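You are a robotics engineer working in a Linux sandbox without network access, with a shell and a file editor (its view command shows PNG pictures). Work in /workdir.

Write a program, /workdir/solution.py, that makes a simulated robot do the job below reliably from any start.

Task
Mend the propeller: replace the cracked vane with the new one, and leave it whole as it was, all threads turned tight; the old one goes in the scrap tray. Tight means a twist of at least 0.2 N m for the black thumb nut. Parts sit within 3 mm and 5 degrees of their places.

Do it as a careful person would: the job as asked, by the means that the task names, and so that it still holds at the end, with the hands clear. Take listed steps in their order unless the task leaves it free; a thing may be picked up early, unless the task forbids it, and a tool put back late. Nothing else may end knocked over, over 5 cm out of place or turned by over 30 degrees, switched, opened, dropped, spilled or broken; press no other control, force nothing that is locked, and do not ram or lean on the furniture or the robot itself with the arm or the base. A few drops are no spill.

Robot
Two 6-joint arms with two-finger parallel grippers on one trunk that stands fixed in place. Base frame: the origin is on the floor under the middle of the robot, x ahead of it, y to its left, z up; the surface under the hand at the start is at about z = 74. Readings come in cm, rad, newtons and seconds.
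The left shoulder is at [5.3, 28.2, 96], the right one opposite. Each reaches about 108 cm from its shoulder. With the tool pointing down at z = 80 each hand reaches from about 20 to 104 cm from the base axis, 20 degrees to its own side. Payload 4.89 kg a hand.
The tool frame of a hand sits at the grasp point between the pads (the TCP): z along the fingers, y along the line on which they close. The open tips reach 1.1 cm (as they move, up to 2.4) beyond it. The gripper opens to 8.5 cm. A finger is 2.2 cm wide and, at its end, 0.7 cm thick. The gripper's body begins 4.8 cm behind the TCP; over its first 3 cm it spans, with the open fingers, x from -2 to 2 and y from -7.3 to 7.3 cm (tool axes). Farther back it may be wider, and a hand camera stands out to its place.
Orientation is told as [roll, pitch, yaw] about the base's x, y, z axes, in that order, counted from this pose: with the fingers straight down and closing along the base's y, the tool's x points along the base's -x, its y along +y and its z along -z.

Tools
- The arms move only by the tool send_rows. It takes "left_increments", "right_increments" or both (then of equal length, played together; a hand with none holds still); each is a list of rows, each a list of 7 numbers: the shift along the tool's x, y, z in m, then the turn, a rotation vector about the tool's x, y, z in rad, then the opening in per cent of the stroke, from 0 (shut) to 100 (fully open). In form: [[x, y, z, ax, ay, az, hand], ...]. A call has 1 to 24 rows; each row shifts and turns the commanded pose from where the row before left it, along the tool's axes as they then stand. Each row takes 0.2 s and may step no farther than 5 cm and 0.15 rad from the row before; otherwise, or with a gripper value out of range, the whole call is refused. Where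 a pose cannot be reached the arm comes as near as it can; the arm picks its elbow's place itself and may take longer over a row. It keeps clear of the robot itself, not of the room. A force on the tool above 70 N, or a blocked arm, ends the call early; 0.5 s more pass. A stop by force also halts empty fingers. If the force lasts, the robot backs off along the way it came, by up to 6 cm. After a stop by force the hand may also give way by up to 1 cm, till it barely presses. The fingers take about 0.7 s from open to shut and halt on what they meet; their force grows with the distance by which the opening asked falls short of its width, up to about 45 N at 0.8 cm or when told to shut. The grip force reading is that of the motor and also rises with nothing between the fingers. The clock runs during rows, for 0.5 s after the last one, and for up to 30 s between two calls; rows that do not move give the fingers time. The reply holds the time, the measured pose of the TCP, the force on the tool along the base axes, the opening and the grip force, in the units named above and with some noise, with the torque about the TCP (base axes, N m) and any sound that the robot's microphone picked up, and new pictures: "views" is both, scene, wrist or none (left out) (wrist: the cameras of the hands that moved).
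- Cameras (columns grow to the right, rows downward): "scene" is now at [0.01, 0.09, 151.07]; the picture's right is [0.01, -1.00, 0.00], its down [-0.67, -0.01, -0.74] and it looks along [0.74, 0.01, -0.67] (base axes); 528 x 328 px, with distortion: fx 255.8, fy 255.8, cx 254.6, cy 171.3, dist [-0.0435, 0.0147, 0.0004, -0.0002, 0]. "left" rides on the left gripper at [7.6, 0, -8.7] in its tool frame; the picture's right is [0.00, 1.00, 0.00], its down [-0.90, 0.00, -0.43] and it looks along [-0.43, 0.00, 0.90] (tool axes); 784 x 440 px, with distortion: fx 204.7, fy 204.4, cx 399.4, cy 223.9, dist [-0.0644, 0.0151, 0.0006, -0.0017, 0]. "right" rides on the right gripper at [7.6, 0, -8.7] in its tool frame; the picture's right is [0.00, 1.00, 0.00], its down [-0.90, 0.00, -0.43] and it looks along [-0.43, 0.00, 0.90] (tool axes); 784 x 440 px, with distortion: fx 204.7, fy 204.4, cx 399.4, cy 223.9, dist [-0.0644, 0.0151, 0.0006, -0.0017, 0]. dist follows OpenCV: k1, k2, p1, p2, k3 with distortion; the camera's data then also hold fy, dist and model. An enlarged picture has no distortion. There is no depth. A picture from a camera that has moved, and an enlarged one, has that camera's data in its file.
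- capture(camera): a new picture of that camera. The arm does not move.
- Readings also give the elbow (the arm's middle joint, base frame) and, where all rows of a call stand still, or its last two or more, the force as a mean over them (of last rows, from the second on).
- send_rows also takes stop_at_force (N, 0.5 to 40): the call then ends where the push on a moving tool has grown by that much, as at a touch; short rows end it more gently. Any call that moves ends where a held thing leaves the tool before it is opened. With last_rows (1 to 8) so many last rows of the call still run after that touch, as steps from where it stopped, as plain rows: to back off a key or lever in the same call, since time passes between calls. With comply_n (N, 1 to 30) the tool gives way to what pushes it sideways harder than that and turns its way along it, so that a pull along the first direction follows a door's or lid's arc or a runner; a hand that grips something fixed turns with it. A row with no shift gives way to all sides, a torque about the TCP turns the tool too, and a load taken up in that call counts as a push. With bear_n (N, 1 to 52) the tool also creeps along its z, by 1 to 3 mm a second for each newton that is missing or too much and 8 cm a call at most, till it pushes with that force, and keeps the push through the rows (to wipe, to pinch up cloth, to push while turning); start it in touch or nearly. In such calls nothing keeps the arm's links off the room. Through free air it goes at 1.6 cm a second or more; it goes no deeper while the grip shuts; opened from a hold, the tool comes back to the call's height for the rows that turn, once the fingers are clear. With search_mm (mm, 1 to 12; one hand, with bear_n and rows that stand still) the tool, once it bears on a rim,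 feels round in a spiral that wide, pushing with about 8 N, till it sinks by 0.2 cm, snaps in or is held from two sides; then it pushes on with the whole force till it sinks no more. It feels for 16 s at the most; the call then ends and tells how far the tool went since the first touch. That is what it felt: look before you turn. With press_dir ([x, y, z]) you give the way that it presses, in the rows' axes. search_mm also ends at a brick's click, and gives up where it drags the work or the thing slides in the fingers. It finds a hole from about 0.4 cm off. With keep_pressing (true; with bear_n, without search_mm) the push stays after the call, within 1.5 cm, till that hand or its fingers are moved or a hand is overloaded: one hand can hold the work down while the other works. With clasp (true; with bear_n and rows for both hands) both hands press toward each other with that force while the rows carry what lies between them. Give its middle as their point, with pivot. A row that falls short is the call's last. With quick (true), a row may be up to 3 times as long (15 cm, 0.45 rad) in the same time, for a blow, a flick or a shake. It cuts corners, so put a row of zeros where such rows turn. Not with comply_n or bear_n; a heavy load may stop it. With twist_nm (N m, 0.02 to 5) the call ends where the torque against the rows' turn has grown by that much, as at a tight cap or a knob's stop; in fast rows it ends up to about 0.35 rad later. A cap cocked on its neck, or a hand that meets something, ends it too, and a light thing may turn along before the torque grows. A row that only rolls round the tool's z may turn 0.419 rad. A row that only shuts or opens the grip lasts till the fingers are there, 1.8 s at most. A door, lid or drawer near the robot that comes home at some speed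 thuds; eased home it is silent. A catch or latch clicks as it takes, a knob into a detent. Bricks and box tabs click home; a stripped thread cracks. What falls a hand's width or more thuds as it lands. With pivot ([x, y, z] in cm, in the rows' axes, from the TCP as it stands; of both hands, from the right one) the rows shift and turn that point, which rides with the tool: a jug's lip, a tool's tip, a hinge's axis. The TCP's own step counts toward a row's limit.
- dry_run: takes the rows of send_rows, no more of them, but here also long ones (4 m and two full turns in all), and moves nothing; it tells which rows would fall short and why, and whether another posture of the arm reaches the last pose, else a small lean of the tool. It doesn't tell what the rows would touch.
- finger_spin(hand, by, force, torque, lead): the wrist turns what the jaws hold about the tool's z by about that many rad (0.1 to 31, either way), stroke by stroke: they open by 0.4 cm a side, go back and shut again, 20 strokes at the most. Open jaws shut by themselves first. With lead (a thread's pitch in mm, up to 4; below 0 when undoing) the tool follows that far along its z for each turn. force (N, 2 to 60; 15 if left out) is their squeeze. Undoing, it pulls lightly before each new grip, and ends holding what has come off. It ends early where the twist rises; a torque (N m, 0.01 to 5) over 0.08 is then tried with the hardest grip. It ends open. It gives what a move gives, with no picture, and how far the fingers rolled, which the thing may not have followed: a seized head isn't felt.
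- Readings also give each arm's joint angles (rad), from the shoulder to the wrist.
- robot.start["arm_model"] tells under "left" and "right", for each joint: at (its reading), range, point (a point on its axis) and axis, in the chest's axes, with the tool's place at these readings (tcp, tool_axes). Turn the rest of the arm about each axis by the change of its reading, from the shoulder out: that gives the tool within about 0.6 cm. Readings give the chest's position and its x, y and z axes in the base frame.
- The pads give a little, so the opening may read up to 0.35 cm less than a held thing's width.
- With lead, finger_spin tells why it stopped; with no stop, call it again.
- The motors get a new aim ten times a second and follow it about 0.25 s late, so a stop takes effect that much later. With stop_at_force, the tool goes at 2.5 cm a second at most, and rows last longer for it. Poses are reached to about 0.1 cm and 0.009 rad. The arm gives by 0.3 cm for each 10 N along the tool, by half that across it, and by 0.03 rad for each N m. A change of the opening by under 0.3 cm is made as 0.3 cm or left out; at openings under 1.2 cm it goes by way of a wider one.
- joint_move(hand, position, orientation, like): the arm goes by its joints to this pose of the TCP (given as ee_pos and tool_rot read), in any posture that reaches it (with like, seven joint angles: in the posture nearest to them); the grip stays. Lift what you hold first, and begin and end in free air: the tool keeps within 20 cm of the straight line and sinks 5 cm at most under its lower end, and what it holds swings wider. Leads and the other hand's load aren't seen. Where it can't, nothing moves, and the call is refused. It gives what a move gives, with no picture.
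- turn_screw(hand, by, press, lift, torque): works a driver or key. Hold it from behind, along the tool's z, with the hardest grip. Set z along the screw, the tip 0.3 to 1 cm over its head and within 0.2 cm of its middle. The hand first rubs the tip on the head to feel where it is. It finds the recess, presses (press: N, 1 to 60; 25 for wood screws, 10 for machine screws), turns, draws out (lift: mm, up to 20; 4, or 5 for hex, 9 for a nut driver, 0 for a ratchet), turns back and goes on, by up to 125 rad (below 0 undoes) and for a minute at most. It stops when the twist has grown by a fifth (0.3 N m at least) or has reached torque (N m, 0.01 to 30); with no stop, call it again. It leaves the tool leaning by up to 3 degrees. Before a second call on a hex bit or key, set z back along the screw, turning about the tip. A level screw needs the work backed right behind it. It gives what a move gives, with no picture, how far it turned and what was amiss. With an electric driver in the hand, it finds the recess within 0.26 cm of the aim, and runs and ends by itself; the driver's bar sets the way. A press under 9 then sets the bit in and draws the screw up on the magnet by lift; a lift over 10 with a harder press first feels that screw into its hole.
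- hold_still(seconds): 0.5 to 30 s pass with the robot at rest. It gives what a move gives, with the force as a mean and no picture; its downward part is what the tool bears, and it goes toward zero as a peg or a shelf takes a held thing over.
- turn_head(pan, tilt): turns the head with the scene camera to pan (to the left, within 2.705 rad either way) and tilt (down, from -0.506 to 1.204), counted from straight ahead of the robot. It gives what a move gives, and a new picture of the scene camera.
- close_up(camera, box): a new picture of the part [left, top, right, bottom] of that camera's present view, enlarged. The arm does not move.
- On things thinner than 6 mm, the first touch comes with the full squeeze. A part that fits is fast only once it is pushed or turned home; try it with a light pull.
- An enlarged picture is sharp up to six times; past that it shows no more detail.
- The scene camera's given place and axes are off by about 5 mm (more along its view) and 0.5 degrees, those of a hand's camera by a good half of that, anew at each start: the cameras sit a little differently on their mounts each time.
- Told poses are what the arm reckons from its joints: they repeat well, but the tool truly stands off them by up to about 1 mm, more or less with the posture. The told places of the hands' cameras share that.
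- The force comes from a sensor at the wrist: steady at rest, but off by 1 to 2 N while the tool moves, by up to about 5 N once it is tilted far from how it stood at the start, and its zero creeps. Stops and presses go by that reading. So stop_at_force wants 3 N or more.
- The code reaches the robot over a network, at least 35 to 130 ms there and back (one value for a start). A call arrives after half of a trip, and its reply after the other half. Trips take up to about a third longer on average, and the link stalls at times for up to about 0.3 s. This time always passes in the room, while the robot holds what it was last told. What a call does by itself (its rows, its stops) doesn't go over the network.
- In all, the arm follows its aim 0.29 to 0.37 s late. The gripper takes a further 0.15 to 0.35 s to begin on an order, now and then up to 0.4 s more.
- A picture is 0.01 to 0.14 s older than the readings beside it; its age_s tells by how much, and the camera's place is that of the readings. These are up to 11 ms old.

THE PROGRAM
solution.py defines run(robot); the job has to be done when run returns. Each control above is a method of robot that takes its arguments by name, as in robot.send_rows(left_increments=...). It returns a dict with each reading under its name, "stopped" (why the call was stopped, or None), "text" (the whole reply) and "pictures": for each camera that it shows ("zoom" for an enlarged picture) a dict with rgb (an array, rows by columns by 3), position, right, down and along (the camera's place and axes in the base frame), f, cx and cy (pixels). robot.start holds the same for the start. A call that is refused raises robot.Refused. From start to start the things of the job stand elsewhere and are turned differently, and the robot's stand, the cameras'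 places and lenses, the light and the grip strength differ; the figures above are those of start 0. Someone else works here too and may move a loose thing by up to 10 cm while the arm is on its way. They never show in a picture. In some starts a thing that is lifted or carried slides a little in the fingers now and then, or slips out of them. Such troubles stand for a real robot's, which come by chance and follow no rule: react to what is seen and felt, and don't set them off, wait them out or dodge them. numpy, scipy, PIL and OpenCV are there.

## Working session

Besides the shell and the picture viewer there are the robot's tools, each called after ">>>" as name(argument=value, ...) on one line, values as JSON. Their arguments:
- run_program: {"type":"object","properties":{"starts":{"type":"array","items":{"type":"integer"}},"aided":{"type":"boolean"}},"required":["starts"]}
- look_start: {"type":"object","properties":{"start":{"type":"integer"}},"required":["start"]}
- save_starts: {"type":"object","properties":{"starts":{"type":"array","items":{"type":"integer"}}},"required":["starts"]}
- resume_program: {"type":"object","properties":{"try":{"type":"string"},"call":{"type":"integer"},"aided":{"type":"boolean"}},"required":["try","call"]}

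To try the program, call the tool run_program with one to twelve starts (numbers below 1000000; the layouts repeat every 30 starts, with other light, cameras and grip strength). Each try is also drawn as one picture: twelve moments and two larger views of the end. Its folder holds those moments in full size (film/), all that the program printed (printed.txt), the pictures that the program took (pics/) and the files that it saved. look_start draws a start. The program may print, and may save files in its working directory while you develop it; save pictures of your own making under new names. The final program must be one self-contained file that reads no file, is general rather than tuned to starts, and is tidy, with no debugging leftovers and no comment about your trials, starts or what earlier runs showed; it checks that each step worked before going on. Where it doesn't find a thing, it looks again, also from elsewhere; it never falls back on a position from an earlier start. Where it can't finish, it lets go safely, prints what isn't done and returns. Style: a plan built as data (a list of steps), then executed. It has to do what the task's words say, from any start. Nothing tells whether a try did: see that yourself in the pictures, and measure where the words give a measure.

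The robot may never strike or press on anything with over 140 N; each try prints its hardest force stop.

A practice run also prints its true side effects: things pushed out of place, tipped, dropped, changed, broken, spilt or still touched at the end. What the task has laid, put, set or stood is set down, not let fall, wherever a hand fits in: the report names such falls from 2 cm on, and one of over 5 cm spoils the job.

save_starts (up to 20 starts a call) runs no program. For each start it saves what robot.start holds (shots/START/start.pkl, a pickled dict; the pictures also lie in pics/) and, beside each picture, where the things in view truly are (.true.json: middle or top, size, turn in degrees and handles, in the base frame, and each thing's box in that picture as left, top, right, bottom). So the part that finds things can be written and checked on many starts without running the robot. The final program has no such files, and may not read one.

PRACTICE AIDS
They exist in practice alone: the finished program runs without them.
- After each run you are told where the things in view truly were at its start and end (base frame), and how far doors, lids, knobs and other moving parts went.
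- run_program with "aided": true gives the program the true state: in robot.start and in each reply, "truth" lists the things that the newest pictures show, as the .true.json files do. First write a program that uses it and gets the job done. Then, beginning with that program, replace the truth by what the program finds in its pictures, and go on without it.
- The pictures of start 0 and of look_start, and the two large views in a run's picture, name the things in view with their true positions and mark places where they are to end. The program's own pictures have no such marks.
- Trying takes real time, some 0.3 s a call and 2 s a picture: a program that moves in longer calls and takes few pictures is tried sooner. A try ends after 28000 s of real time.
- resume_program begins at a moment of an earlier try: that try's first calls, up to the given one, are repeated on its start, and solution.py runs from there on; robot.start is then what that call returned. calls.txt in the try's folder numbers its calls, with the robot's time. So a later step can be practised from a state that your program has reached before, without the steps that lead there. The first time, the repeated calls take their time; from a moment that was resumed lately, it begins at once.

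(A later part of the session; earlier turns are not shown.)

>>> run_program(starts=[132,133,134,135,136,137,138,139,140,141,142,143])

```text
start 132: the program ran to its end; ended at 975 s after 479 calls; force stops 0; side effects: none; picture: runs/032_start132/film.png
truly, at the start (base frame, cm): propeller hub middle [84.2, 5.2, 76.3], turned -59.0 degrees; vane middle [88.8, -2.4, 75.5], turned -59.0 degrees; vane middle [93.0, 5.3, 75.5], turned 1.0 degrees; vane middle [88.5, 12.9, 75.5], turned 61.0 degrees; vane middle [79.7, 12.7, 75.5], turned 121.0 degrees; vane middle [75.4, 5.1, 75.5], turned -179.0 degrees; vane middle [86.3, -35.5, 75.4], turned 0.0 degrees; clamp plate middle [84.2, 5.2, 77.2], turned -59.0 degrees; black thumb nut middle [87.6, 3.3, 78.0], turned -59.0 degrees; black thumb nut middle [84.2, 9.0, 78.0], turned -59.0 degrees; black thumb nut middle [81.0, 3.2, 78.0], turned -59.0 degrees; cracked vane middle [80.0, -2.5, 75.5], turned -119.0 degrees; scrap tray top [83.2, 38.7, 74.4], turned -90.0 degrees
truly, at the end (base frame, cm): propeller hub middle [84.0, 5.2, 76.3], turned -65.0 degrees; vane middle [87.8, -2.7, 75.5], turned -64.0 degrees; vane middle [92.8, 4.6, 75.5], turned -4.0 degrees; vane middle [89.0, 12.5, 75.5], turned 56.0 degrees; vane middle [80.3, 13.2, 75.5], turned 115.0 degrees; vane middle [75.2, 5.7, 75.5], turned 178.0 degrees; vane middle [79.0, -2.0, 75.5], turned -125.0 degrees; clamp plate middle [84.0, 5.2, 77.2], turned -65.0 degrees; black thumb nut middle [84.3, 9.0, 78.0], turned 43.0 degrees; black thumb nut middle [87.1, 3.0, 78.0], turned 45.0 degrees; black thumb nut middle [80.6, 3.6, 78.0], turned 41.0 degrees; cracked vane middle [82.8, 39.2, 75.1], turned 2.0 degrees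; scrap tray top [83.2, 38.7, 74.4], turned -90.0 degrees; scrap tray middle [83.2, 38.7, 75.7], turned -90.0 degrees
done: find the propeller, the new vane and the tray
done: find the cracked vane
done: check the helping hand's camera
done: check the working hand's camera
done: bring the nuts within reach
done: take off nut 1
take off nut 2: the thumb nut slipped out of the fingers
done: take off nut 2
done: take off nut 3
done: release the propeller
done: take off the clamp plate
done: put the cracked vane in the scrap tray
done: fit the new vane
done: put the clamp plate back
done: put nut 1 on its stud
done: run nut 1 down
done: put nut 2 on its stud
done: run nut 2 down
done: put nut 3 on its stud
done: run nut 3 down
done: bring the propeller back to its place
nut 1 took 0.39 N m
done: tighten nut 1
nut 2 took 0.38 N m
done: tighten nut 2
nut 3 took 0.38 N m
done: tighten nut 3
nut 1 took 0.47 N m
done: check that nut 1 is still tight
nut 2 took 0.39 N m
done: check that nut 2 is still tight
nut 3 took 0.43 N m
done: check that nut 3 is still tight
done: release the propeller
done: look the propeller over
done: take the hands clear

start 133: the program ran to its end; ended at 980 s after 459 calls; force stops 0; side effects: none; picture: runs/032_start133/film.png
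truly, at the start (base frame, cm): propeller hub middle [91.0, -17.1, 76.3], turned -88.0 degrees; vane middle [91.3, -25.8, 75.5], turned -88.0 degrees; vane middle [98.8, -21.2, 75.5], turned -28.0 degrees; vane middle [98.5, -12.4, 75.5], turned 32.0 degrees; vane middle [90.7, -8.3, 75.5], turned 92.0 degrees; vane middle [83.3, -12.9, 75.5], turned 152.0 degrees; vane middle [86.3, -50.5, 75.4], turned 0.0 degrees; clamp plate middle [91.0, -17.1, 77.2], turned -88.0 degrees; black thumb nut middle [92.8, -13.7, 78.0], turned -88.0 degrees; black thumb nut middle [87.2, -17.2, 78.0], turned -88.0 degrees; cracked vane middle [83.5, -21.7, 75.5], turned -148.0 degrees; scrap tray top [85.3, 18.5, 74.4], turned -58.0 degrees; scrap tray middle [85.3, 18.5, 75.7], turned -58.0 degrees
truly, at the end (base frame, cm): propeller hub middle [89.3, -17.5, 76.3], turned -97.0 degrees; vane middle [88.0, -26.3, 75.5], turned -98.0 degrees; vane middle [96.4, -22.8, 75.5], turned -36.0 degrees; vane middle [97.5, -14.2, 75.5], turned 22.0 degrees; vane middle [90.5, -8.8, 75.5], turned 81.0 degrees; vane middle [82.1, -12.3, 75.5], turned 145.0 degrees; vane middle [81.1, -20.8, 75.5], turned -158.0 degrees; clamp plate middle [89.2, -17.5, 77.2], turned -97.0 degrees; black thumb nut middle [91.6, -14.5, 78.0], turned 18.0 degrees; black thumb nut middle [85.5, -17.0, 78.0], turned 13.0 degrees; black thumb nut middle [90.7, -21.0, 78.0], turned 8.0 degrees; cracked vane middle [86.0, 18.3, 75.1], turned -144.0 degrees; scrap tray top [85.3, 18.5, 74.4], turned -58.0 degrees
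done: find the propeller, the new vane and the tray
done: find the cracked vane
done: check the helping hand's camera
done: check the working hand's camera
done: bring the nuts within reach
done: take off nut 1
done: take off nut 2
done: take off nut 3
done: release the propeller
done: take off the clamp plate
done: put the cracked vane in the scrap tray
done: fit the new vane
done: put the clamp plate back
done: put nut 1 on its stud
done: run nut 1 down
done: put nut 2 on its stud
done: run nut 2 down
done: put nut 3 on its stud
done: run nut 3 down
done: bring the propeller back to its place
nut 1 took 0.34 N m
done: tighten nut 1
nut 2 took 0.37 N m
done: tighten nut 2
nut 3 took 0.36 N m
done: tighten nut 3
nut 1 took 0.41 N m
done: check that nut 1 is still tight
nut 2 took 0.42 N m
done: check that nut 2 is still tight
nut 3 took 0.44 N m
done: check that nut 3 is still tight
done: release the propeller
done: look the propeller over
done: take the hands clear

start 134: the program ran to its end; ended at 978 s after 471 calls; force stops 0; side effects: none; picture: runs/032_start134/film.png
truly, at the start (base frame, cm): propeller hub middle [80.1, 12.6, 76.3], turned -48.0 degrees; vane middle [86.0, 6.1, 75.5], turned -48.0 degrees; vane middle [88.7, 14.5, 75.5], turned 12.0 degrees; vane middle [82.8, 21.0, 75.5], turned 72.0 degrees; vane middle [74.2, 19.1, 75.5], turned 132.0 degrees; vane middle [71.5, 10.7, 75.5], turned -168.0 degrees; vane middle [81.3, -35.5, 75.4], turned 0.0 degrees; clamp plate middle [80.1, 12.6, 77.2], turned -48.0 degrees; black thumb nut middle [83.7, 11.4, 78.0], turned -48.0 degrees; black thumb nut middle [79.3, 16.3, 78.0], turned -48.0 degrees; black thumb nut middle [77.3, 10.0, 78.0], turned -48.0 degrees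; cracked vane middle [77.4, 4.2, 75.5], turned -108.0 degrees; scrap tray top [75.9, 39.0, 74.4], turned -106.0 degrees; scrap tray middle [75.9, 39.0, 75.7], turned -106.0 degrees
truly, at the end (base frame, cm): propeller hub middle [79.9, 11.7, 76.3], turned -57.0 degrees; vane middle [84.7, 4.3, 75.5], turned -57.0 degrees; vane middle [88.7, 12.2, 75.5], turned 4.0 degrees; vane middle [83.9, 19.5, 75.5], turned 63.0 degrees; vane middle [75.1, 19.0, 75.5], turned 124.0 degrees; vane middle [71.1, 11.0, 75.5], turned -175.0 degrees; vane middle [75.9, 3.8, 75.5], turned -116.0 degrees; clamp plate middle [79.9, 11.7, 77.2], turned -58.0 degrees; black thumb nut middle [83.3, 9.9, 78.0], turned 48.0 degrees; black thumb nut middle [76.7, 9.6, 78.0], turned 48.0 degrees; black thumb nut middle [79.7, 15.5, 78.0], turned 64.0 degrees; cracked vane middle [75.2, 38.8, 75.1], turned -15.0 degrees; scrap tray top [75.9, 39.0, 74.4], turned -106.0 degrees; scrap tray middle [75.9, 39.0, 75.7], turned -106.0 degrees
done: find the propeller, the new vane and the tray
done: find the cracked vane
done: check the helping hand's camera
done: check the working hand's camera
done: bring the nuts within reach
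done: take off nut 1
done: take off nut 2
done: take off nut 3
done: release the propeller
done: take off the clamp plate
done: put the cracked vane in the scrap tray
done: fit the new vane
done: put the clamp plate back
done: put nut 1 on its stud
done: run nut 1 down
done: put nut 2 on its stud
done: run nut 2 down
done: put nut 3 on its stud
done: run nut 3 down
done: bring the propeller back to its place
nut 1 took 0.38 N m
done: tighten nut 1
nut 2 took 0.33 N m
done: tighten nut 2
nut 3 took 0.38 N m
done: tighten nut 3
nut 1 took 0.42 N m
done: check that nut 1 is still tight
nut 2 took 0.39 N m
done: check that nut 2 is still tight
nut 3 took 0.41 N m
done: check that nut 3 is still tight
done: release the propeller
done: look the propeller over
done: take the hands clear

start 135: the program ran to its end; ended at 991 s after 487 calls; force stops 0; side effects: none; picture: runs/032_start135/film.png
truly, at the start (base frame, cm): propeller hub middle [78.1, -5.7, 76.3], turned -108.0 degrees; vane middle [75.3, -14.1, 75.5], turned -108.0 degrees; vane middle [83.9, -12.3, 75.5], turned -48.0 degrees; vane middle [86.7, -3.9, 75.5], turned 12.0 degrees; vane middle [80.8, 2.6, 75.5], turned 72.0 degrees; vane middle [72.2, 0.8, 75.5], turned 132.0 degrees; vane middle [81.3, -30.5, 75.4], turned 0.0 degrees; clamp plate middle [78.1, -5.7, 77.2], turned -108.0 degrees; black thumb nut middle [78.9, -9.4, 78.0], turned -108.0 degrees; black thumb nut middle [80.9, -3.2, 78.0], turned -108.0 degrees; black thumb nut middle [74.5, -4.5, 78.0], turned -108.0 degrees; cracked vane middle [69.5, -7.5, 75.5], turned -168.0 degrees; scrap tray top [77.9, 28.4, 74.4], turned -89.0 degrees; scrap tray middle [77.9, 28.4, 75.7], turned -89.0 degrees
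truly, at the end (base frame, cm): propeller hub middle [77.5, -5.4, 76.3], turned -118.0 degrees; vane middle [73.3, -13.1, 75.5], turned -119.0 degrees; vane middle [82.2, -12.9, 75.5], turned -58.0 degrees; vane middle [86.3, -5.2, 75.5], turned 1.0 degrees; vane middle [81.7, 2.3, 75.5], turned 61.0 degrees; vane middle [72.6, 1.9, 75.5], turned 125.0 degrees; vane middle [68.7, -5.7, 75.5], turned -179.0 degrees; clamp plate middle [77.5, -5.4, 77.2], turned -117.0 degrees; black thumb nut middle [77.7, -9.2, 78.0], turned -9.0 degrees; black thumb nut middle [74.1, -3.7, 78.0], turned -1.0 degrees; black thumb nut middle [80.7, -3.4, 78.0], turned -4.0 degrees; cracked vane middle [78.5, 28.6, 75.1], turned -154.0 degrees; scrap tray top [77.9, 28.4, 74.4], turned -89.0 degrees; scrap tray middle [77.9, 28.4, 75.7], turned -89.0 degrees
done: find the propeller, the new vane and the tray
done: find the cracked vane
done: check the helping hand's camera
done: check the working hand's camera
done: bring the nuts within reach
done: take off nut 1
done: take off nut 2
done: take off nut 3
done: release the propeller
done: take off the clamp plate
done: put the cracked vane in the scrap tray
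fit the new vane: the new vane slipped out of the fingers
done: fit the new vane
done: put the clamp plate back
done: put nut 1 on its stud
done: run nut 1 down
done: put nut 2 on its stud
done: run nut 2 down
done: put nut 3 on its stud
done: run nut 3 down
done: bring the propeller back to its place
nut 1 took 0.37 N m
done: tighten nut 1
nut 2 took 0.33 N m
done: tighten nut 2
nut 3 took 0.40 N m
done: tighten nut 3
nut 1 took 0.39 N m
done: check that nut 1 is still tight
nut 2 took 0.44 N m
done: check that nut 2 is still tight
nut 3 took 0.43 N m
done: check that nut 3 is still tight
done: release the propeller
done: look the propeller over
done: take the hands clear

start 136: the program ran to its end; ended at 919 s after 449 calls; force stops 0; side effects: none; picture: runs/032_start136/film.png
truly, at the start (base frame, cm): propeller hub middle [83.8, 4.6, 76.3], turned -33.0 degrees; vane middle [91.2, -0.3, 75.5], turned -33.0 degrees; vane middle [91.7, 8.5, 75.5], turned 27.0 degrees; vane middle [84.3, 13.3, 75.5], turned 87.0 degrees; vane middle [76.4, 9.4, 75.5], turned 147.0 degrees; vane middle [75.9, 0.6, 75.5], turned -153.0 degrees; vane middle [81.3, -30.5, 75.4], turned 0.0 degrees; clamp plate middle [83.8, 4.5, 77.2], turned -33.0 degrees; black thumb nut middle [87.6, 4.3, 78.0], turned -33.0 degrees; black thumb nut middle [82.1, 8.0, 78.0], turned -33.0 degrees; black thumb nut middle [81.7, 1.4, 78.0], turned -33.0 degrees; cracked vane middle [83.3, -4.2, 75.5], turned -93.0 degrees; scrap tray top [78.4, 37.2, 74.4], turned -65.0 degrees; scrap tray middle [78.4, 37.2, 75.7], turned -65.0 degrees
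truly, at the end (base frame, cm): propeller hub middle [83.4, 4.2, 76.3], turned -41.0 degrees; vane middle [90.1, -1.7, 75.5], turned -42.0 degrees; vane middle [91.8, 7.0, 75.5], turned 18.0 degrees; vane middle [85.2, 12.8, 75.5], turned 78.0 degrees; vane middle [76.8, 10.0, 75.5], turned 138.0 degrees; vane middle [75.2, 1.1, 75.5], turned -159.0 degrees; vane middle [81.7, -4.5, 75.5], turned -102.0 degrees; clamp plate middle [83.4, 4.2, 77.2], turned -40.0 degrees; black thumb nut middle [81.0, 1.3, 78.0], turned 69.0 degrees; black thumb nut middle [82.2, 7.7, 78.0], turned 73.0 degrees; black thumb nut middle [87.2, 3.4, 78.0], turned 71.0 degrees; cracked vane middle [79.1, 36.6, 75.1], turned -155.0 degrees; scrap tray top [78.4, 37.2, 74.4], turned -65.0 degrees; scrap tray middle [78.4, 37.2, 75.7], turned -65.0 degrees
done: find the propeller, the new vane and the tray
done: find the cracked vane
done: check the helping hand's camera
done: check the working hand's camera
done: bring the nuts within reach
done: take off nut 1
done: take off nut 2
done: take off nut 3
done: release the propeller
done: take off the clamp plate
done: put the cracked vane in the scrap tray
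done: fit the new vane
done: put the clamp plate back
done: put nut 1 on its stud
done: run nut 1 down
done: put nut 2 on its stud
done: run nut 2 down
done: put nut 3 on its stud
done: run nut 3 down
done: bring the propeller back to its place
nut 1 took 0.40 N m
done: tighten nut 1
nut 2 took 0.40 N m
done: tighten nut 2
nut 3 took 0.36 N m
done: tighten nut 3
nut 1 took 0.44 N m
done: check that nut 1 is still tight
nut 2 took 0.43 N m
done: check that nut 2 is still tight
nut 3 took 0.40 N m
done: check that nut 3 is still tight
done: release the propeller
done: look the propeller over
done: take the hands clear

start 137: the program ran to its end; ended at 911 s after 444 calls; force stops 0; side effects: none; picture: runs/032_start137/film.png
truly, at the start (base frame, cm): propeller hub middle [80.1, -8.9, 76.3], turned -86.0 degrees; vane middle [80.7, -17.7, 75.5], turned -86.0 degrees; vane middle [88.0, -12.8, 75.5], turned -26.0 degrees; vane middle [87.4, -4.0, 75.5], turned 34.0 degrees; vane middle [79.5, -0.2, 75.5], turned 94.0 degrees; vane middle [72.2, -5.1, 75.5], turned 154.0 degrees; vane middle [81.3, -40.5, 75.4], turned 0.0 degrees; clamp plate middle [80.1, -8.9, 77.2], turned -86.0 degrees; black thumb nut middle [82.2, -12.1, 78.0], turned -86.0 degrees; black thumb nut middle [81.8, -5.5, 78.0], turned -86.0 degrees; black thumb nut middle [76.3, -9.2, 78.0], turned -86.0 degrees; cracked vane middle [72.8, -13.9, 75.5], turned -146.0 degrees; scrap tray top [86.8, 32.6, 74.4], turned -95.0 degrees; scrap tray middle [86.8, 32.6, 75.7], turned -95.0 degrees
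truly, at the end (base frame, cm): propeller hub middle [79.8, -9.3, 76.3], turned -88.0 degrees; vane middle [80.1, -18.0, 75.5], turned -88.0 degrees; vane middle [87.5, -13.4, 75.5], turned -28.0 degrees; vane middle [87.3, -4.7, 75.5], turned 31.0 degrees; vane middle [79.6, -0.5, 75.5], turned 92.0 degrees; vane middle [72.0, -5.3, 75.5], turned 154.0 degrees; vane middle [72.3, -13.9, 75.5], turned -149.0 degrees; clamp plate middle [79.8, -9.2, 77.2], turned -88.0 degrees; black thumb nut middle [81.6, -5.9, 78.0], turned 17.0 degrees; black thumb nut middle [81.8, -12.5, 78.0], turned 11.0 degrees; black thumb nut middle [76.0, -9.4, 78.0], turned 20.0 degrees; cracked vane middle [86.5, 32.3, 75.1], turned -4.0 degrees; scrap tray top [86.8, 32.6, 74.4], turned -95.0 degrees; scrap tray middle [86.8, 32.6, 75.7], turned -95.0 degrees
done: find the propeller, the new vane and the tray
done: find the cracked vane
done: check the helping hand's camera
done: check the working hand's camera
done: bring the nuts within reach
done: take off nut 1
done: take off nut 2
done: take off nut 3
done: release the propeller
done: take off the clamp plate
done: put the cracked vane in the scrap tray
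done: fit the new vane
done: put the clamp plate back
done: put nut 1 on its stud
done: run nut 1 down
done: put nut 2 on its stud
done: run nut 2 down
done: put nut 3 on its stud
done: run nut 3 down
done: bring the propeller back to its place
nut 1 took 0.40 N m
done: tighten nut 1
nut 2 took 0.35 N m
done: tighten nut 2
nut 3 took 0.38 N m
done: tighten nut 3
nut 1 took 0.43 N m
done: check that nut 1 is still tight
nut 2 took 0.43 N m
done: check that nut 2 is still tight
nut 3 took 0.46 N m
done: check that nut 3 is still tight
done: release the propeller
done: look the propeller over
done: take the hands clear

start 138: the program ran to its end; ended at 944 s after 460 calls; force stops 0; side effects: none; picture: runs/032_start138/film.png
truly, at the start (base frame, cm): propeller hub middle [81.1, 0.9, 76.3], turned -63.0 degrees; vane middle [85.1, -7.0, 75.5], turned -63.0 degrees; vane middle [89.9, 0.4, 75.5], turned -3.0 degrees; vane middle [85.9, 8.2, 75.5], turned 57.0 degrees; vane middle [77.1, 8.7, 75.5], turned 117.0 degrees; vane middle [72.3, 1.4, 75.5], turned 177.0 degrees; vane middle [81.3, -40.5, 75.4], turned 0.0 degrees; clamp plate middle [81.1, 0.9, 77.2], turned -63.0 degrees; black thumb nut middle [84.3, -1.2, 78.0], turned -63.0 degrees; black thumb nut middle [81.3, 4.7, 78.0], turned -63.0 degrees; black thumb nut middle [77.7, -0.8, 78.0], turned -63.0 degrees; cracked vane middle [76.3, -6.5, 75.5], turned -123.0 degrees; scrap tray top [82.0, 30.6, 74.4], turned -55.0 degrees; scrap tray middle [82.0, 30.6, 75.7], turned -55.0 degrees
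truly, at the end (base frame, cm): propeller hub middle [80.3, 0.7, 76.3], turned -72.0 degrees; vane middle [82.9, -7.7, 75.5], turned -72.0 degrees; vane middle [88.8, -1.2, 75.5], turned -12.0 degrees; vane middle [86.3, 7.1, 75.5], turned 47.0 degrees; vane middle [77.7, 9.1, 75.5], turned 107.0 degrees; vane middle [71.7, 2.6, 75.5], turned 168.0 degrees; vane middle [74.5, -5.9, 75.5], turned -130.0 degrees; clamp plate middle [80.2, 0.6, 77.2], turned -73.0 degrees; black thumb nut middle [83.1, -1.9, 78.0], turned 33.0 degrees; black thumb nut middle [81.1, 4.4, 78.0], turned 27.0 degrees; black thumb nut middle [76.7, -0.4, 78.0], turned 47.0 degrees; cracked vane middle [82.0, 31.2, 75.1], turned -143.0 degrees; scrap tray top [82.0, 30.6, 74.4], turned -55.0 degrees; scrap tray middle [82.0, 30.6, 75.7], turned -55.0 degrees
done: find the propeller, the new vane and the tray
done: find the cracked vane
done: check the helping hand's camera
done: check the working hand's camera
done: bring the nuts within reach
done: take off nut 1
done: take off nut 2
done: take off nut 3
done: release the propeller
done: take off the clamp plate
done: put the cracked vane in the scrap tray
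done: fit the new vane
done: put the clamp plate back
done: put nut 1 on its stud
done: run nut 1 down
done: put nut 2 on its stud
done: run nut 2 down
done: put nut 3 on its stud
done: run nut 3 down
done: bring the propeller back to its place
nut 1 took 0.33 N m
done: tighten nut 1
nut 2 took 0.36 N m
done: tighten nut 2
nut 3 took 0.39 N m
done: tighten nut 3
nut 1 took 0.43 N m
done: check that nut 1 is still tight
nut 2 took 0.39 N m
done: check that nut 2 is still tight
nut 3 took 0.42 N m
done: check that nut 3 is still tight
done: release the propeller
done: look the propeller over
done: take the hands clear

start 139: the program ran to its end; ended at 1079 s after 524 calls; force stops 0; side effects: none; picture: runs/032_start139/film.png
truly, at the start (base frame, cm): propeller hub middle [77.3, 7.1, 76.3], turned -148.0 degrees; vane middle [69.8, 2.4, 75.5], turned -148.0 degrees; vane middle [77.6, -1.7, 75.5], turned -88.0 degrees; vane middle [85.1, 3.0, 75.5], turned -28.0 degrees; vane middle [84.7, 11.8, 75.5], turned 32.0 degrees; vane middle [76.9, 15.9, 75.5], turned 92.0 degrees; vane middle [81.3, -40.5, 75.4], turned 0.0 degrees; clamp plate middle [77.3, 7.1, 77.2], turned -148.0 degrees; black thumb nut middle [75.5, 3.7, 78.0], turned -148.0 degrees; black thumb nut middle [81.1, 7.2, 78.0], turned -148.0 degrees; black thumb nut middle [75.3, 10.3, 78.0], turned -148.0 degrees; cracked vane middle [69.5, 11.2, 75.5], turned 152.0 degrees; scrap tray top [75.3, 34.9, 74.4], turned -63.0 degrees; scrap tray middle [75.3, 34.9, 75.7], turned -63.0 degrees
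truly, at the end (base frame, cm): propeller hub middle [76.8, 7.0, 76.3], turned -154.0 degrees; vane middle [69.0, 2.9, 75.5], turned -151.0 degrees; vane middle [76.2, -1.8, 75.5], turned -94.0 degrees; vane middle [84.1, 2.0, 75.5], turned -34.0 degrees; vane middle [84.7, 10.8, 75.5], turned 26.0 degrees; vane middle [77.5, 15.8, 75.5], turned 86.0 degrees; vane middle [69.5, 11.9, 75.5], turned 146.0 degrees; clamp plate middle [76.8, 7.1, 77.2], turned -154.0 degrees; black thumb nut middle [75.1, 10.4, 78.0], turned -63.0 degrees; black thumb nut middle [80.6, 6.7, 78.0], turned -50.0 degrees; black thumb nut middle [74.7, 3.8, 78.0], turned -51.0 degrees; cracked vane middle [74.5, 35.1, 75.1], turned 29.0 degrees; scrap tray top [75.3, 34.9, 74.4], turned -63.0 degrees; scrap tray middle [75.3, 34.9, 75.7], turned -63.0 degrees
done: find the propeller, the new vane and the tray
done: find the cracked vane
done: check the helping hand's camera
done: check the working hand's camera
done: bring the nuts within reach
done: take off nut 1
done: take off nut 2
done: take off nut 3
done: release the propeller
done: take off the clamp plate
done: put the cracked vane in the scrap tray
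done: fit the new vane
put the clamp plate back: the fingers shut to 0.0 cm instead of 3.0
done: put the clamp plate back
done: put nut 1 on its stud
done: run nut 1 down
done: put nut 2 on its stud
done: run nut 2 down
done: put nut 3 on its stud
done: run nut 3 down
done: bring the propeller back to its place
nut 1 took 0.44 N m
done: tighten nut 1
nut 2 took 0.35 N m
done: tighten nut 2
nut 3 took 0.45 N m
done: tighten nut 3
nut 1 took 0.45 N m
done: check that nut 1 is still tight
nut 2 took 0.38 N m
done: check that nut 2 is still tight
nut 3 took 0.40 N m
done: check that nut 3 is still tight
done: release the propeller
done: look the propeller over
done: take the hands clear

start 140: the program ran to its end; ended at 934 s after 449 calls; force stops 0; side effects: none; picture: runs/032_start140/film.png
truly, at the start (base frame, cm): propeller hub middle [79.9, 0.7, 76.3], turned -137.0 degrees; vane middle [73.4, -5.3, 75.5], turned -137.0 degrees; vane middle [81.8, -7.9, 75.5], turned -77.0 degrees; vane middle [88.3, -1.9, 75.5], turned -17.0 degrees; vane middle [86.3, 6.6, 75.5], turned 43.0 degrees; vane middle [77.9, 9.2, 75.5], turned 103.0 degrees; vane middle [81.3, -40.5, 75.4], turned 0.0 degrees; clamp plate middle [79.9, 0.7, 77.2], turned -137.0 degrees; black thumb nut middle [78.7, -3.0, 78.0], turned -137.0 degrees; black thumb nut middle [83.6, 1.5, 78.0], turned -137.0 degrees; black thumb nut middle [77.3, 3.4, 78.0], turned -137.0 degrees; cracked vane middle [71.5, 3.3, 75.5], turned 163.0 degrees; scrap tray top [76.6, 33.3, 74.4], turned -97.0 degrees; scrap tray middle [76.6, 33.3, 75.7], turned -97.0 degrees
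truly, at the end (base frame, cm): propeller hub middle [80.8, 0.9, 76.3], turned -141.0 degrees; vane middle [74.1, -4.8, 75.5], turned -139.0 degrees; vane middle [82.2, -7.8, 75.5], turned -80.0 degrees; vane middle [89.0, -2.4, 75.5], turned -22.0 degrees; vane middle [87.7, 6.3, 75.5], turned 38.0 degrees; vane middle [79.5, 9.6, 75.5], turned 99.0 degrees; vane middle [72.6, 4.1, 75.5], turned 159.0 degrees; clamp plate middle [80.8, 0.9, 77.2], turned -142.0 degrees; black thumb nut middle [84.6, 1.4, 78.0], turned -29.0 degrees; black thumb nut middle [79.5, -2.7, 78.0], turned -31.0 degrees; black thumb nut middle [78.4, 3.8, 78.0], turned -26.0 degrees; cracked vane middle [76.3, 33.9, 75.1], turned -5.0 degrees; scrap tray top [76.6, 33.3, 74.4], turned -97.0 degrees; scrap tray middle [76.6, 33.3, 75.7], turned -97.0 degrees
done: find the propeller, the new vane and the tray
done: find the cracked vane
done: check the helping hand's camera
done: check the working hand's camera
done: bring the nuts within reach
done: take off nut 1
done: take off nut 2
done: take off nut 3
done: release the propeller
done: take off the clamp plate
done: put the cracked vane in the scrap tray
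done: fit the new vane
done: put the clamp plate back
done: put nut 1 on its stud
done: run nut 1 down
done: put nut 2 on its stud
done: run nut 2 down
done: put nut 3 on its stud
done: run nut 3 down
done: bring the propeller back to its place
nut 1 took 0.36 N m
done: tighten nut 1
nut 2 took 0.37 N m
done: tighten nut 2
nut 3 took 0.37 N m
done: tighten nut 3
nut 1 took 0.43 N m
done: check that nut 1 is still tight
nut 2 took 0.37 N m
done: check that nut 2 is still tight
nut 3 took 0.40 N m
done: check that nut 3 is still tight
done: release the propeller
done: look the propeller over
done: take the hands clear

start 141: the program ran to its end; ended at 949 s after 459 calls; force stops 0; side effects: none; picture: runs/032_start141/film.png
truly, at the start (base frame, cm): propeller hub middle [90.5, -19.1, 76.3], turned -104.0 degrees; vane middle [88.4, -27.6, 75.5], turned -104.0 degrees; vane middle [96.9, -25.2, 75.5], turned -44.0 degrees; vane middle [99.0, -16.7, 75.5], turned 16.0 degrees; vane middle [92.7, -10.6, 75.5], turned 76.0 degrees; vane middle [84.2, -13.0, 75.5], turned 136.0 degrees; vane middle [86.3, -40.5, 75.4], turned 0.0 degrees; clamp plate middle [90.5, -19.1, 77.2], turned -104.0 degrees; black thumb nut middle [91.6, -22.7, 78.0], turned -104.0 degrees; black thumb nut middle [93.2, -16.4, 78.0], turned -104.0 degrees; black thumb nut middle [86.8, -18.2, 78.0], turned -104.0 degrees; cracked vane middle [82.1, -21.5, 75.5], turned -164.0 degrees; scrap tray top [92.7, 14.0, 74.4], turned 169.0 degrees
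truly, at the end (base frame, cm): propeller hub middle [89.3, -19.4, 76.3], turned -114.0 degrees; vane middle [85.5, -27.3, 75.5], turned -116.0 degrees; vane middle [94.3, -26.6, 75.5], turned -56.0 degrees; vane middle [98.1, -18.7, 75.5], turned 4.0 degrees; vane middle [93.1, -11.4, 75.5], turned 64.0 degrees; vane middle [84.0, -12.3, 75.5], turned 128.0 degrees; vane middle [80.5, -20.1, 75.5], turned -176.0 degrees; clamp plate middle [89.2, -19.3, 77.2], turned -114.0 degrees; black thumb nut middle [89.7, -23.2, 78.0], turned -5.0 degrees; black thumb nut middle [85.8, -17.8, 78.0], turned -2.0 degrees; black thumb nut middle [92.4, -17.2, 78.0], turned 4.0 degrees; cracked vane middle [93.3, 14.4, 75.1], turned -122.0 degrees; scrap tray top [92.7, 14.0, 74.4], turned 169.0 degrees
done: find the propeller, the new vane and the tray
done: find the cracked vane
done: check the helping hand's camera
done: check the working hand's camera
done: bring the nuts within reach
done: take off nut 1
done: take off nut 2
done: take off nut 3
done: release the propeller
done: take off the clamp plate
done: put the cracked vane in the scrap tray
done: fit the new vane
done: put the clamp plate back
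done: put nut 1 on its stud
done: run nut 1 down
done: put nut 2 on its stud
done: run nut 2 down
done: put nut 3 on its stud
done: run nut 3 down
done: bring the propeller back to its place
nut 1 took 0.44 N m
done: tighten nut 1
nut 2 took 0.36 N m
done: tighten nut 2
nut 3 took 0.48 N m
done: tighten nut 3
nut 1 took 0.38 N m
done: check that nut 1 is still tight
nut 2 took 0.45 N m
done: check that nut 2 is still tight
nut 3 took 0.39 N m
done: check that nut 3 is still tight
done: release the propeller
done: look the propeller over
done: take the hands clear

start 142: the program ran to its end; ended at 964 s after 457 calls; force stops 0; side effects: none; picture: runs/032_start142/film.png
truly, at the start (base frame, cm): propeller hub middle [81.8, 2.3, 76.3], turned -116.0 degrees; vane middle [78.0, -5.6, 75.5], turned -116.0 degrees; vane middle [86.7, -4.9, 75.5], turned -56.0 degrees; vane middle [90.5, 3.0, 75.5], turned 4.0 degrees; vane middle [85.6, 10.3, 75.5], turned 64.0 degrees; vane middle [76.8, 9.6, 75.5], turned 124.0 degrees; vane middle [81.3, -40.5, 75.4], turned 0.0 degrees; clamp plate middle [81.8, 2.3, 77.2], turned -116.0 degrees; black thumb nut middle [82.1, -1.5, 78.0], turned -116.0 degrees; black thumb nut middle [84.9, 4.5, 78.0], turned -116.0 degrees; black thumb nut middle [78.3, 4.0, 78.0], turned -116.0 degrees; cracked vane middle [73.0, 1.7, 75.5], turned -176.0 degrees; scrap tray top [90.8, 34.6, 74.4], turned -90.0 degrees; scrap tray middle [90.8, 34.6, 75.7], turned -90.0 degrees
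truly, at the end (base frame, cm): propeller hub middle [81.6, 2.3, 76.3], turned -117.0 degrees; vane middle [77.8, -5.7, 75.5], turned -114.0 degrees; vane middle [86.4, -5.1, 75.5], turned -57.0 degrees; vane middle [90.4, 2.7, 75.5], turned 2.0 degrees; vane middle [85.6, 10.1, 75.5], turned 63.0 degrees; vane middle [76.7, 9.7, 75.5], turned 123.0 degrees; vane middle [72.7, 1.9, 75.5], turned -178.0 degrees; clamp plate middle [81.6, 2.3, 77.2], turned -116.0 degrees; black thumb nut middle [84.8, 4.4, 78.0], turned -15.0 degrees; black thumb nut middle [78.2, 4.0, 78.0], turned -15.0 degrees; black thumb nut middle [81.8, -1.5, 78.0], turned -15.0 degrees; cracked vane middle [91.3, 34.9, 75.1], turned -154.0 degrees; scrap tray top [90.8, 34.6, 74.4], turned -90.0 degrees
done: find the propeller, the new vane and the tray
done: find the cracked vane
done: check the helping hand's camera
done: check the working hand's camera
done: bring the nuts within reach
done: take off nut 1
done: take off nut 2
done: take off nut 3
done: release the propeller
done: take off the clamp plate
done: put the cracked vane in the scrap tray
done: fit the new vane
done: put the clamp plate back
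done: put nut 1 on its stud
done: run nut 1 down
done: put nut 2 on its stud
done: run nut 2 down
done: put nut 3 on its stud
done: run nut 3 down
done: bring the propeller back to its place
nut 1 took 0.37 N m
done: tighten nut 1
nut 2 took 0.37 N m
done: tighten nut 2
nut 3 took 0.38 N m
done: tighten nut 3
nut 1 took 0.48 N m
done: check that nut 1 is still tight
nut 2 took 0.44 N m
done: check that nut 2 is still tight
nut 3 took 0.46 N m
done: check that nut 3 is still tight
done: release the propeller
done: look the propeller over
done: take the hands clear

start 143: the program ran to its end; ended at 948 s after 443 calls; force stops 0; side effects: none; picture: runs/032_start143/film.png
truly, at the start (base frame, cm): propeller hub middle [83.0, -5.3, 76.3], turned -92.0 degrees; vane middle [82.7, -14.1, 75.5], turned -92.0 degrees; vane middle [90.5, -10.0, 75.5], turned -32.0 degrees; vane middle [90.8, -1.2, 75.5], turned 28.0 degrees; vane middle [83.3, 3.5, 75.5], turned 88.0 degrees; vane middle [75.6, -0.6, 75.5], turned 148.0 degrees; vane middle [81.3, -30.5, 75.4], turned 0.0 degrees; clamp plate middle [83.0, -5.3, 77.2], turned -92.0 degrees; black thumb nut middle [84.8, -8.7, 78.0], turned -92.0 degrees; black thumb nut middle [85.0, -2.1, 78.0], turned -92.0 degrees; black thumb nut middle [79.2, -5.2, 78.0], turned -92.0 degrees; cracked vane middle [75.2, -9.4, 75.5], turned -152.0 degrees; scrap tray top [88.0, 44.3, 74.4], turned -101.0 degrees; scrap tray middle [88.0, 44.3, 75.7], turned -101.0 degrees
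truly, at the end (base frame, cm): propeller hub middle [82.3, -5.7, 76.3], turned -99.0 degrees; vane middle [80.9, -14.4, 75.5], turned -99.0 degrees; vane middle [89.1, -11.3, 75.5], turned -39.0 degrees; vane middle [90.5, -2.6, 75.5], turned 21.0 degrees; vane middle [83.7, 3.0, 75.5], turned 81.0 degrees; vane middle [75.4, -0.3, 75.5], turned 143.0 degrees; vane middle [74.0, -8.8, 75.5], turned -159.0 degrees; clamp plate middle [82.2, -5.8, 77.2], turned -99.0 degrees; black thumb nut middle [83.7, -9.3, 78.0], turned 6.0 degrees; black thumb nut middle [78.6, -5.1, 78.0], turned 15.0 degrees; black thumb nut middle [84.7, -2.8, 78.0], turned 14.0 degrees; cracked vane middle [87.6, 45.0, 75.1], turned -10.0 degrees; scrap tray top [88.0, 44.3, 74.4], turned -101.0 degrees; scrap tray middle [88.0, 44.3, 75.7], turned -101.0 degrees
done: find the propeller, the new vane and the tray
done: find the cracked vane
done: check the helping hand's camera
done: check the working hand's camera
done: bring the nuts within reach
done: take off nut 1
done: take off nut 2
done: take off nut 3
done: release the propeller
done: take off the clamp plate
done: put the cracked vane in the scrap tray
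done: fit the new vane
done: put the clamp plate back
done: put nut 1 on its stud
done: run nut 1 down
done: put nut 2 on its stud
done: run nut 2 down
done: put nut 3 on its stud
done: run nut 3 down
done: bring the propeller back to its place
nut 1 took 0.35 N m
done: tighten nut 1
nut 2 took 0.36 N m
done: tighten nut 2
nut 3 took 0.38 N m
done: tighten nut 3
nut 1 took 0.43 N m
done: check that nut 1 is still tight
nut 2 took 0.44 N m
done: check that nut 2 is still tight
nut 3 took 0.46 N m
done: check that nut 3 is still tight
done: release the propeller
done: look the propeller over
done: take the hands clear
```

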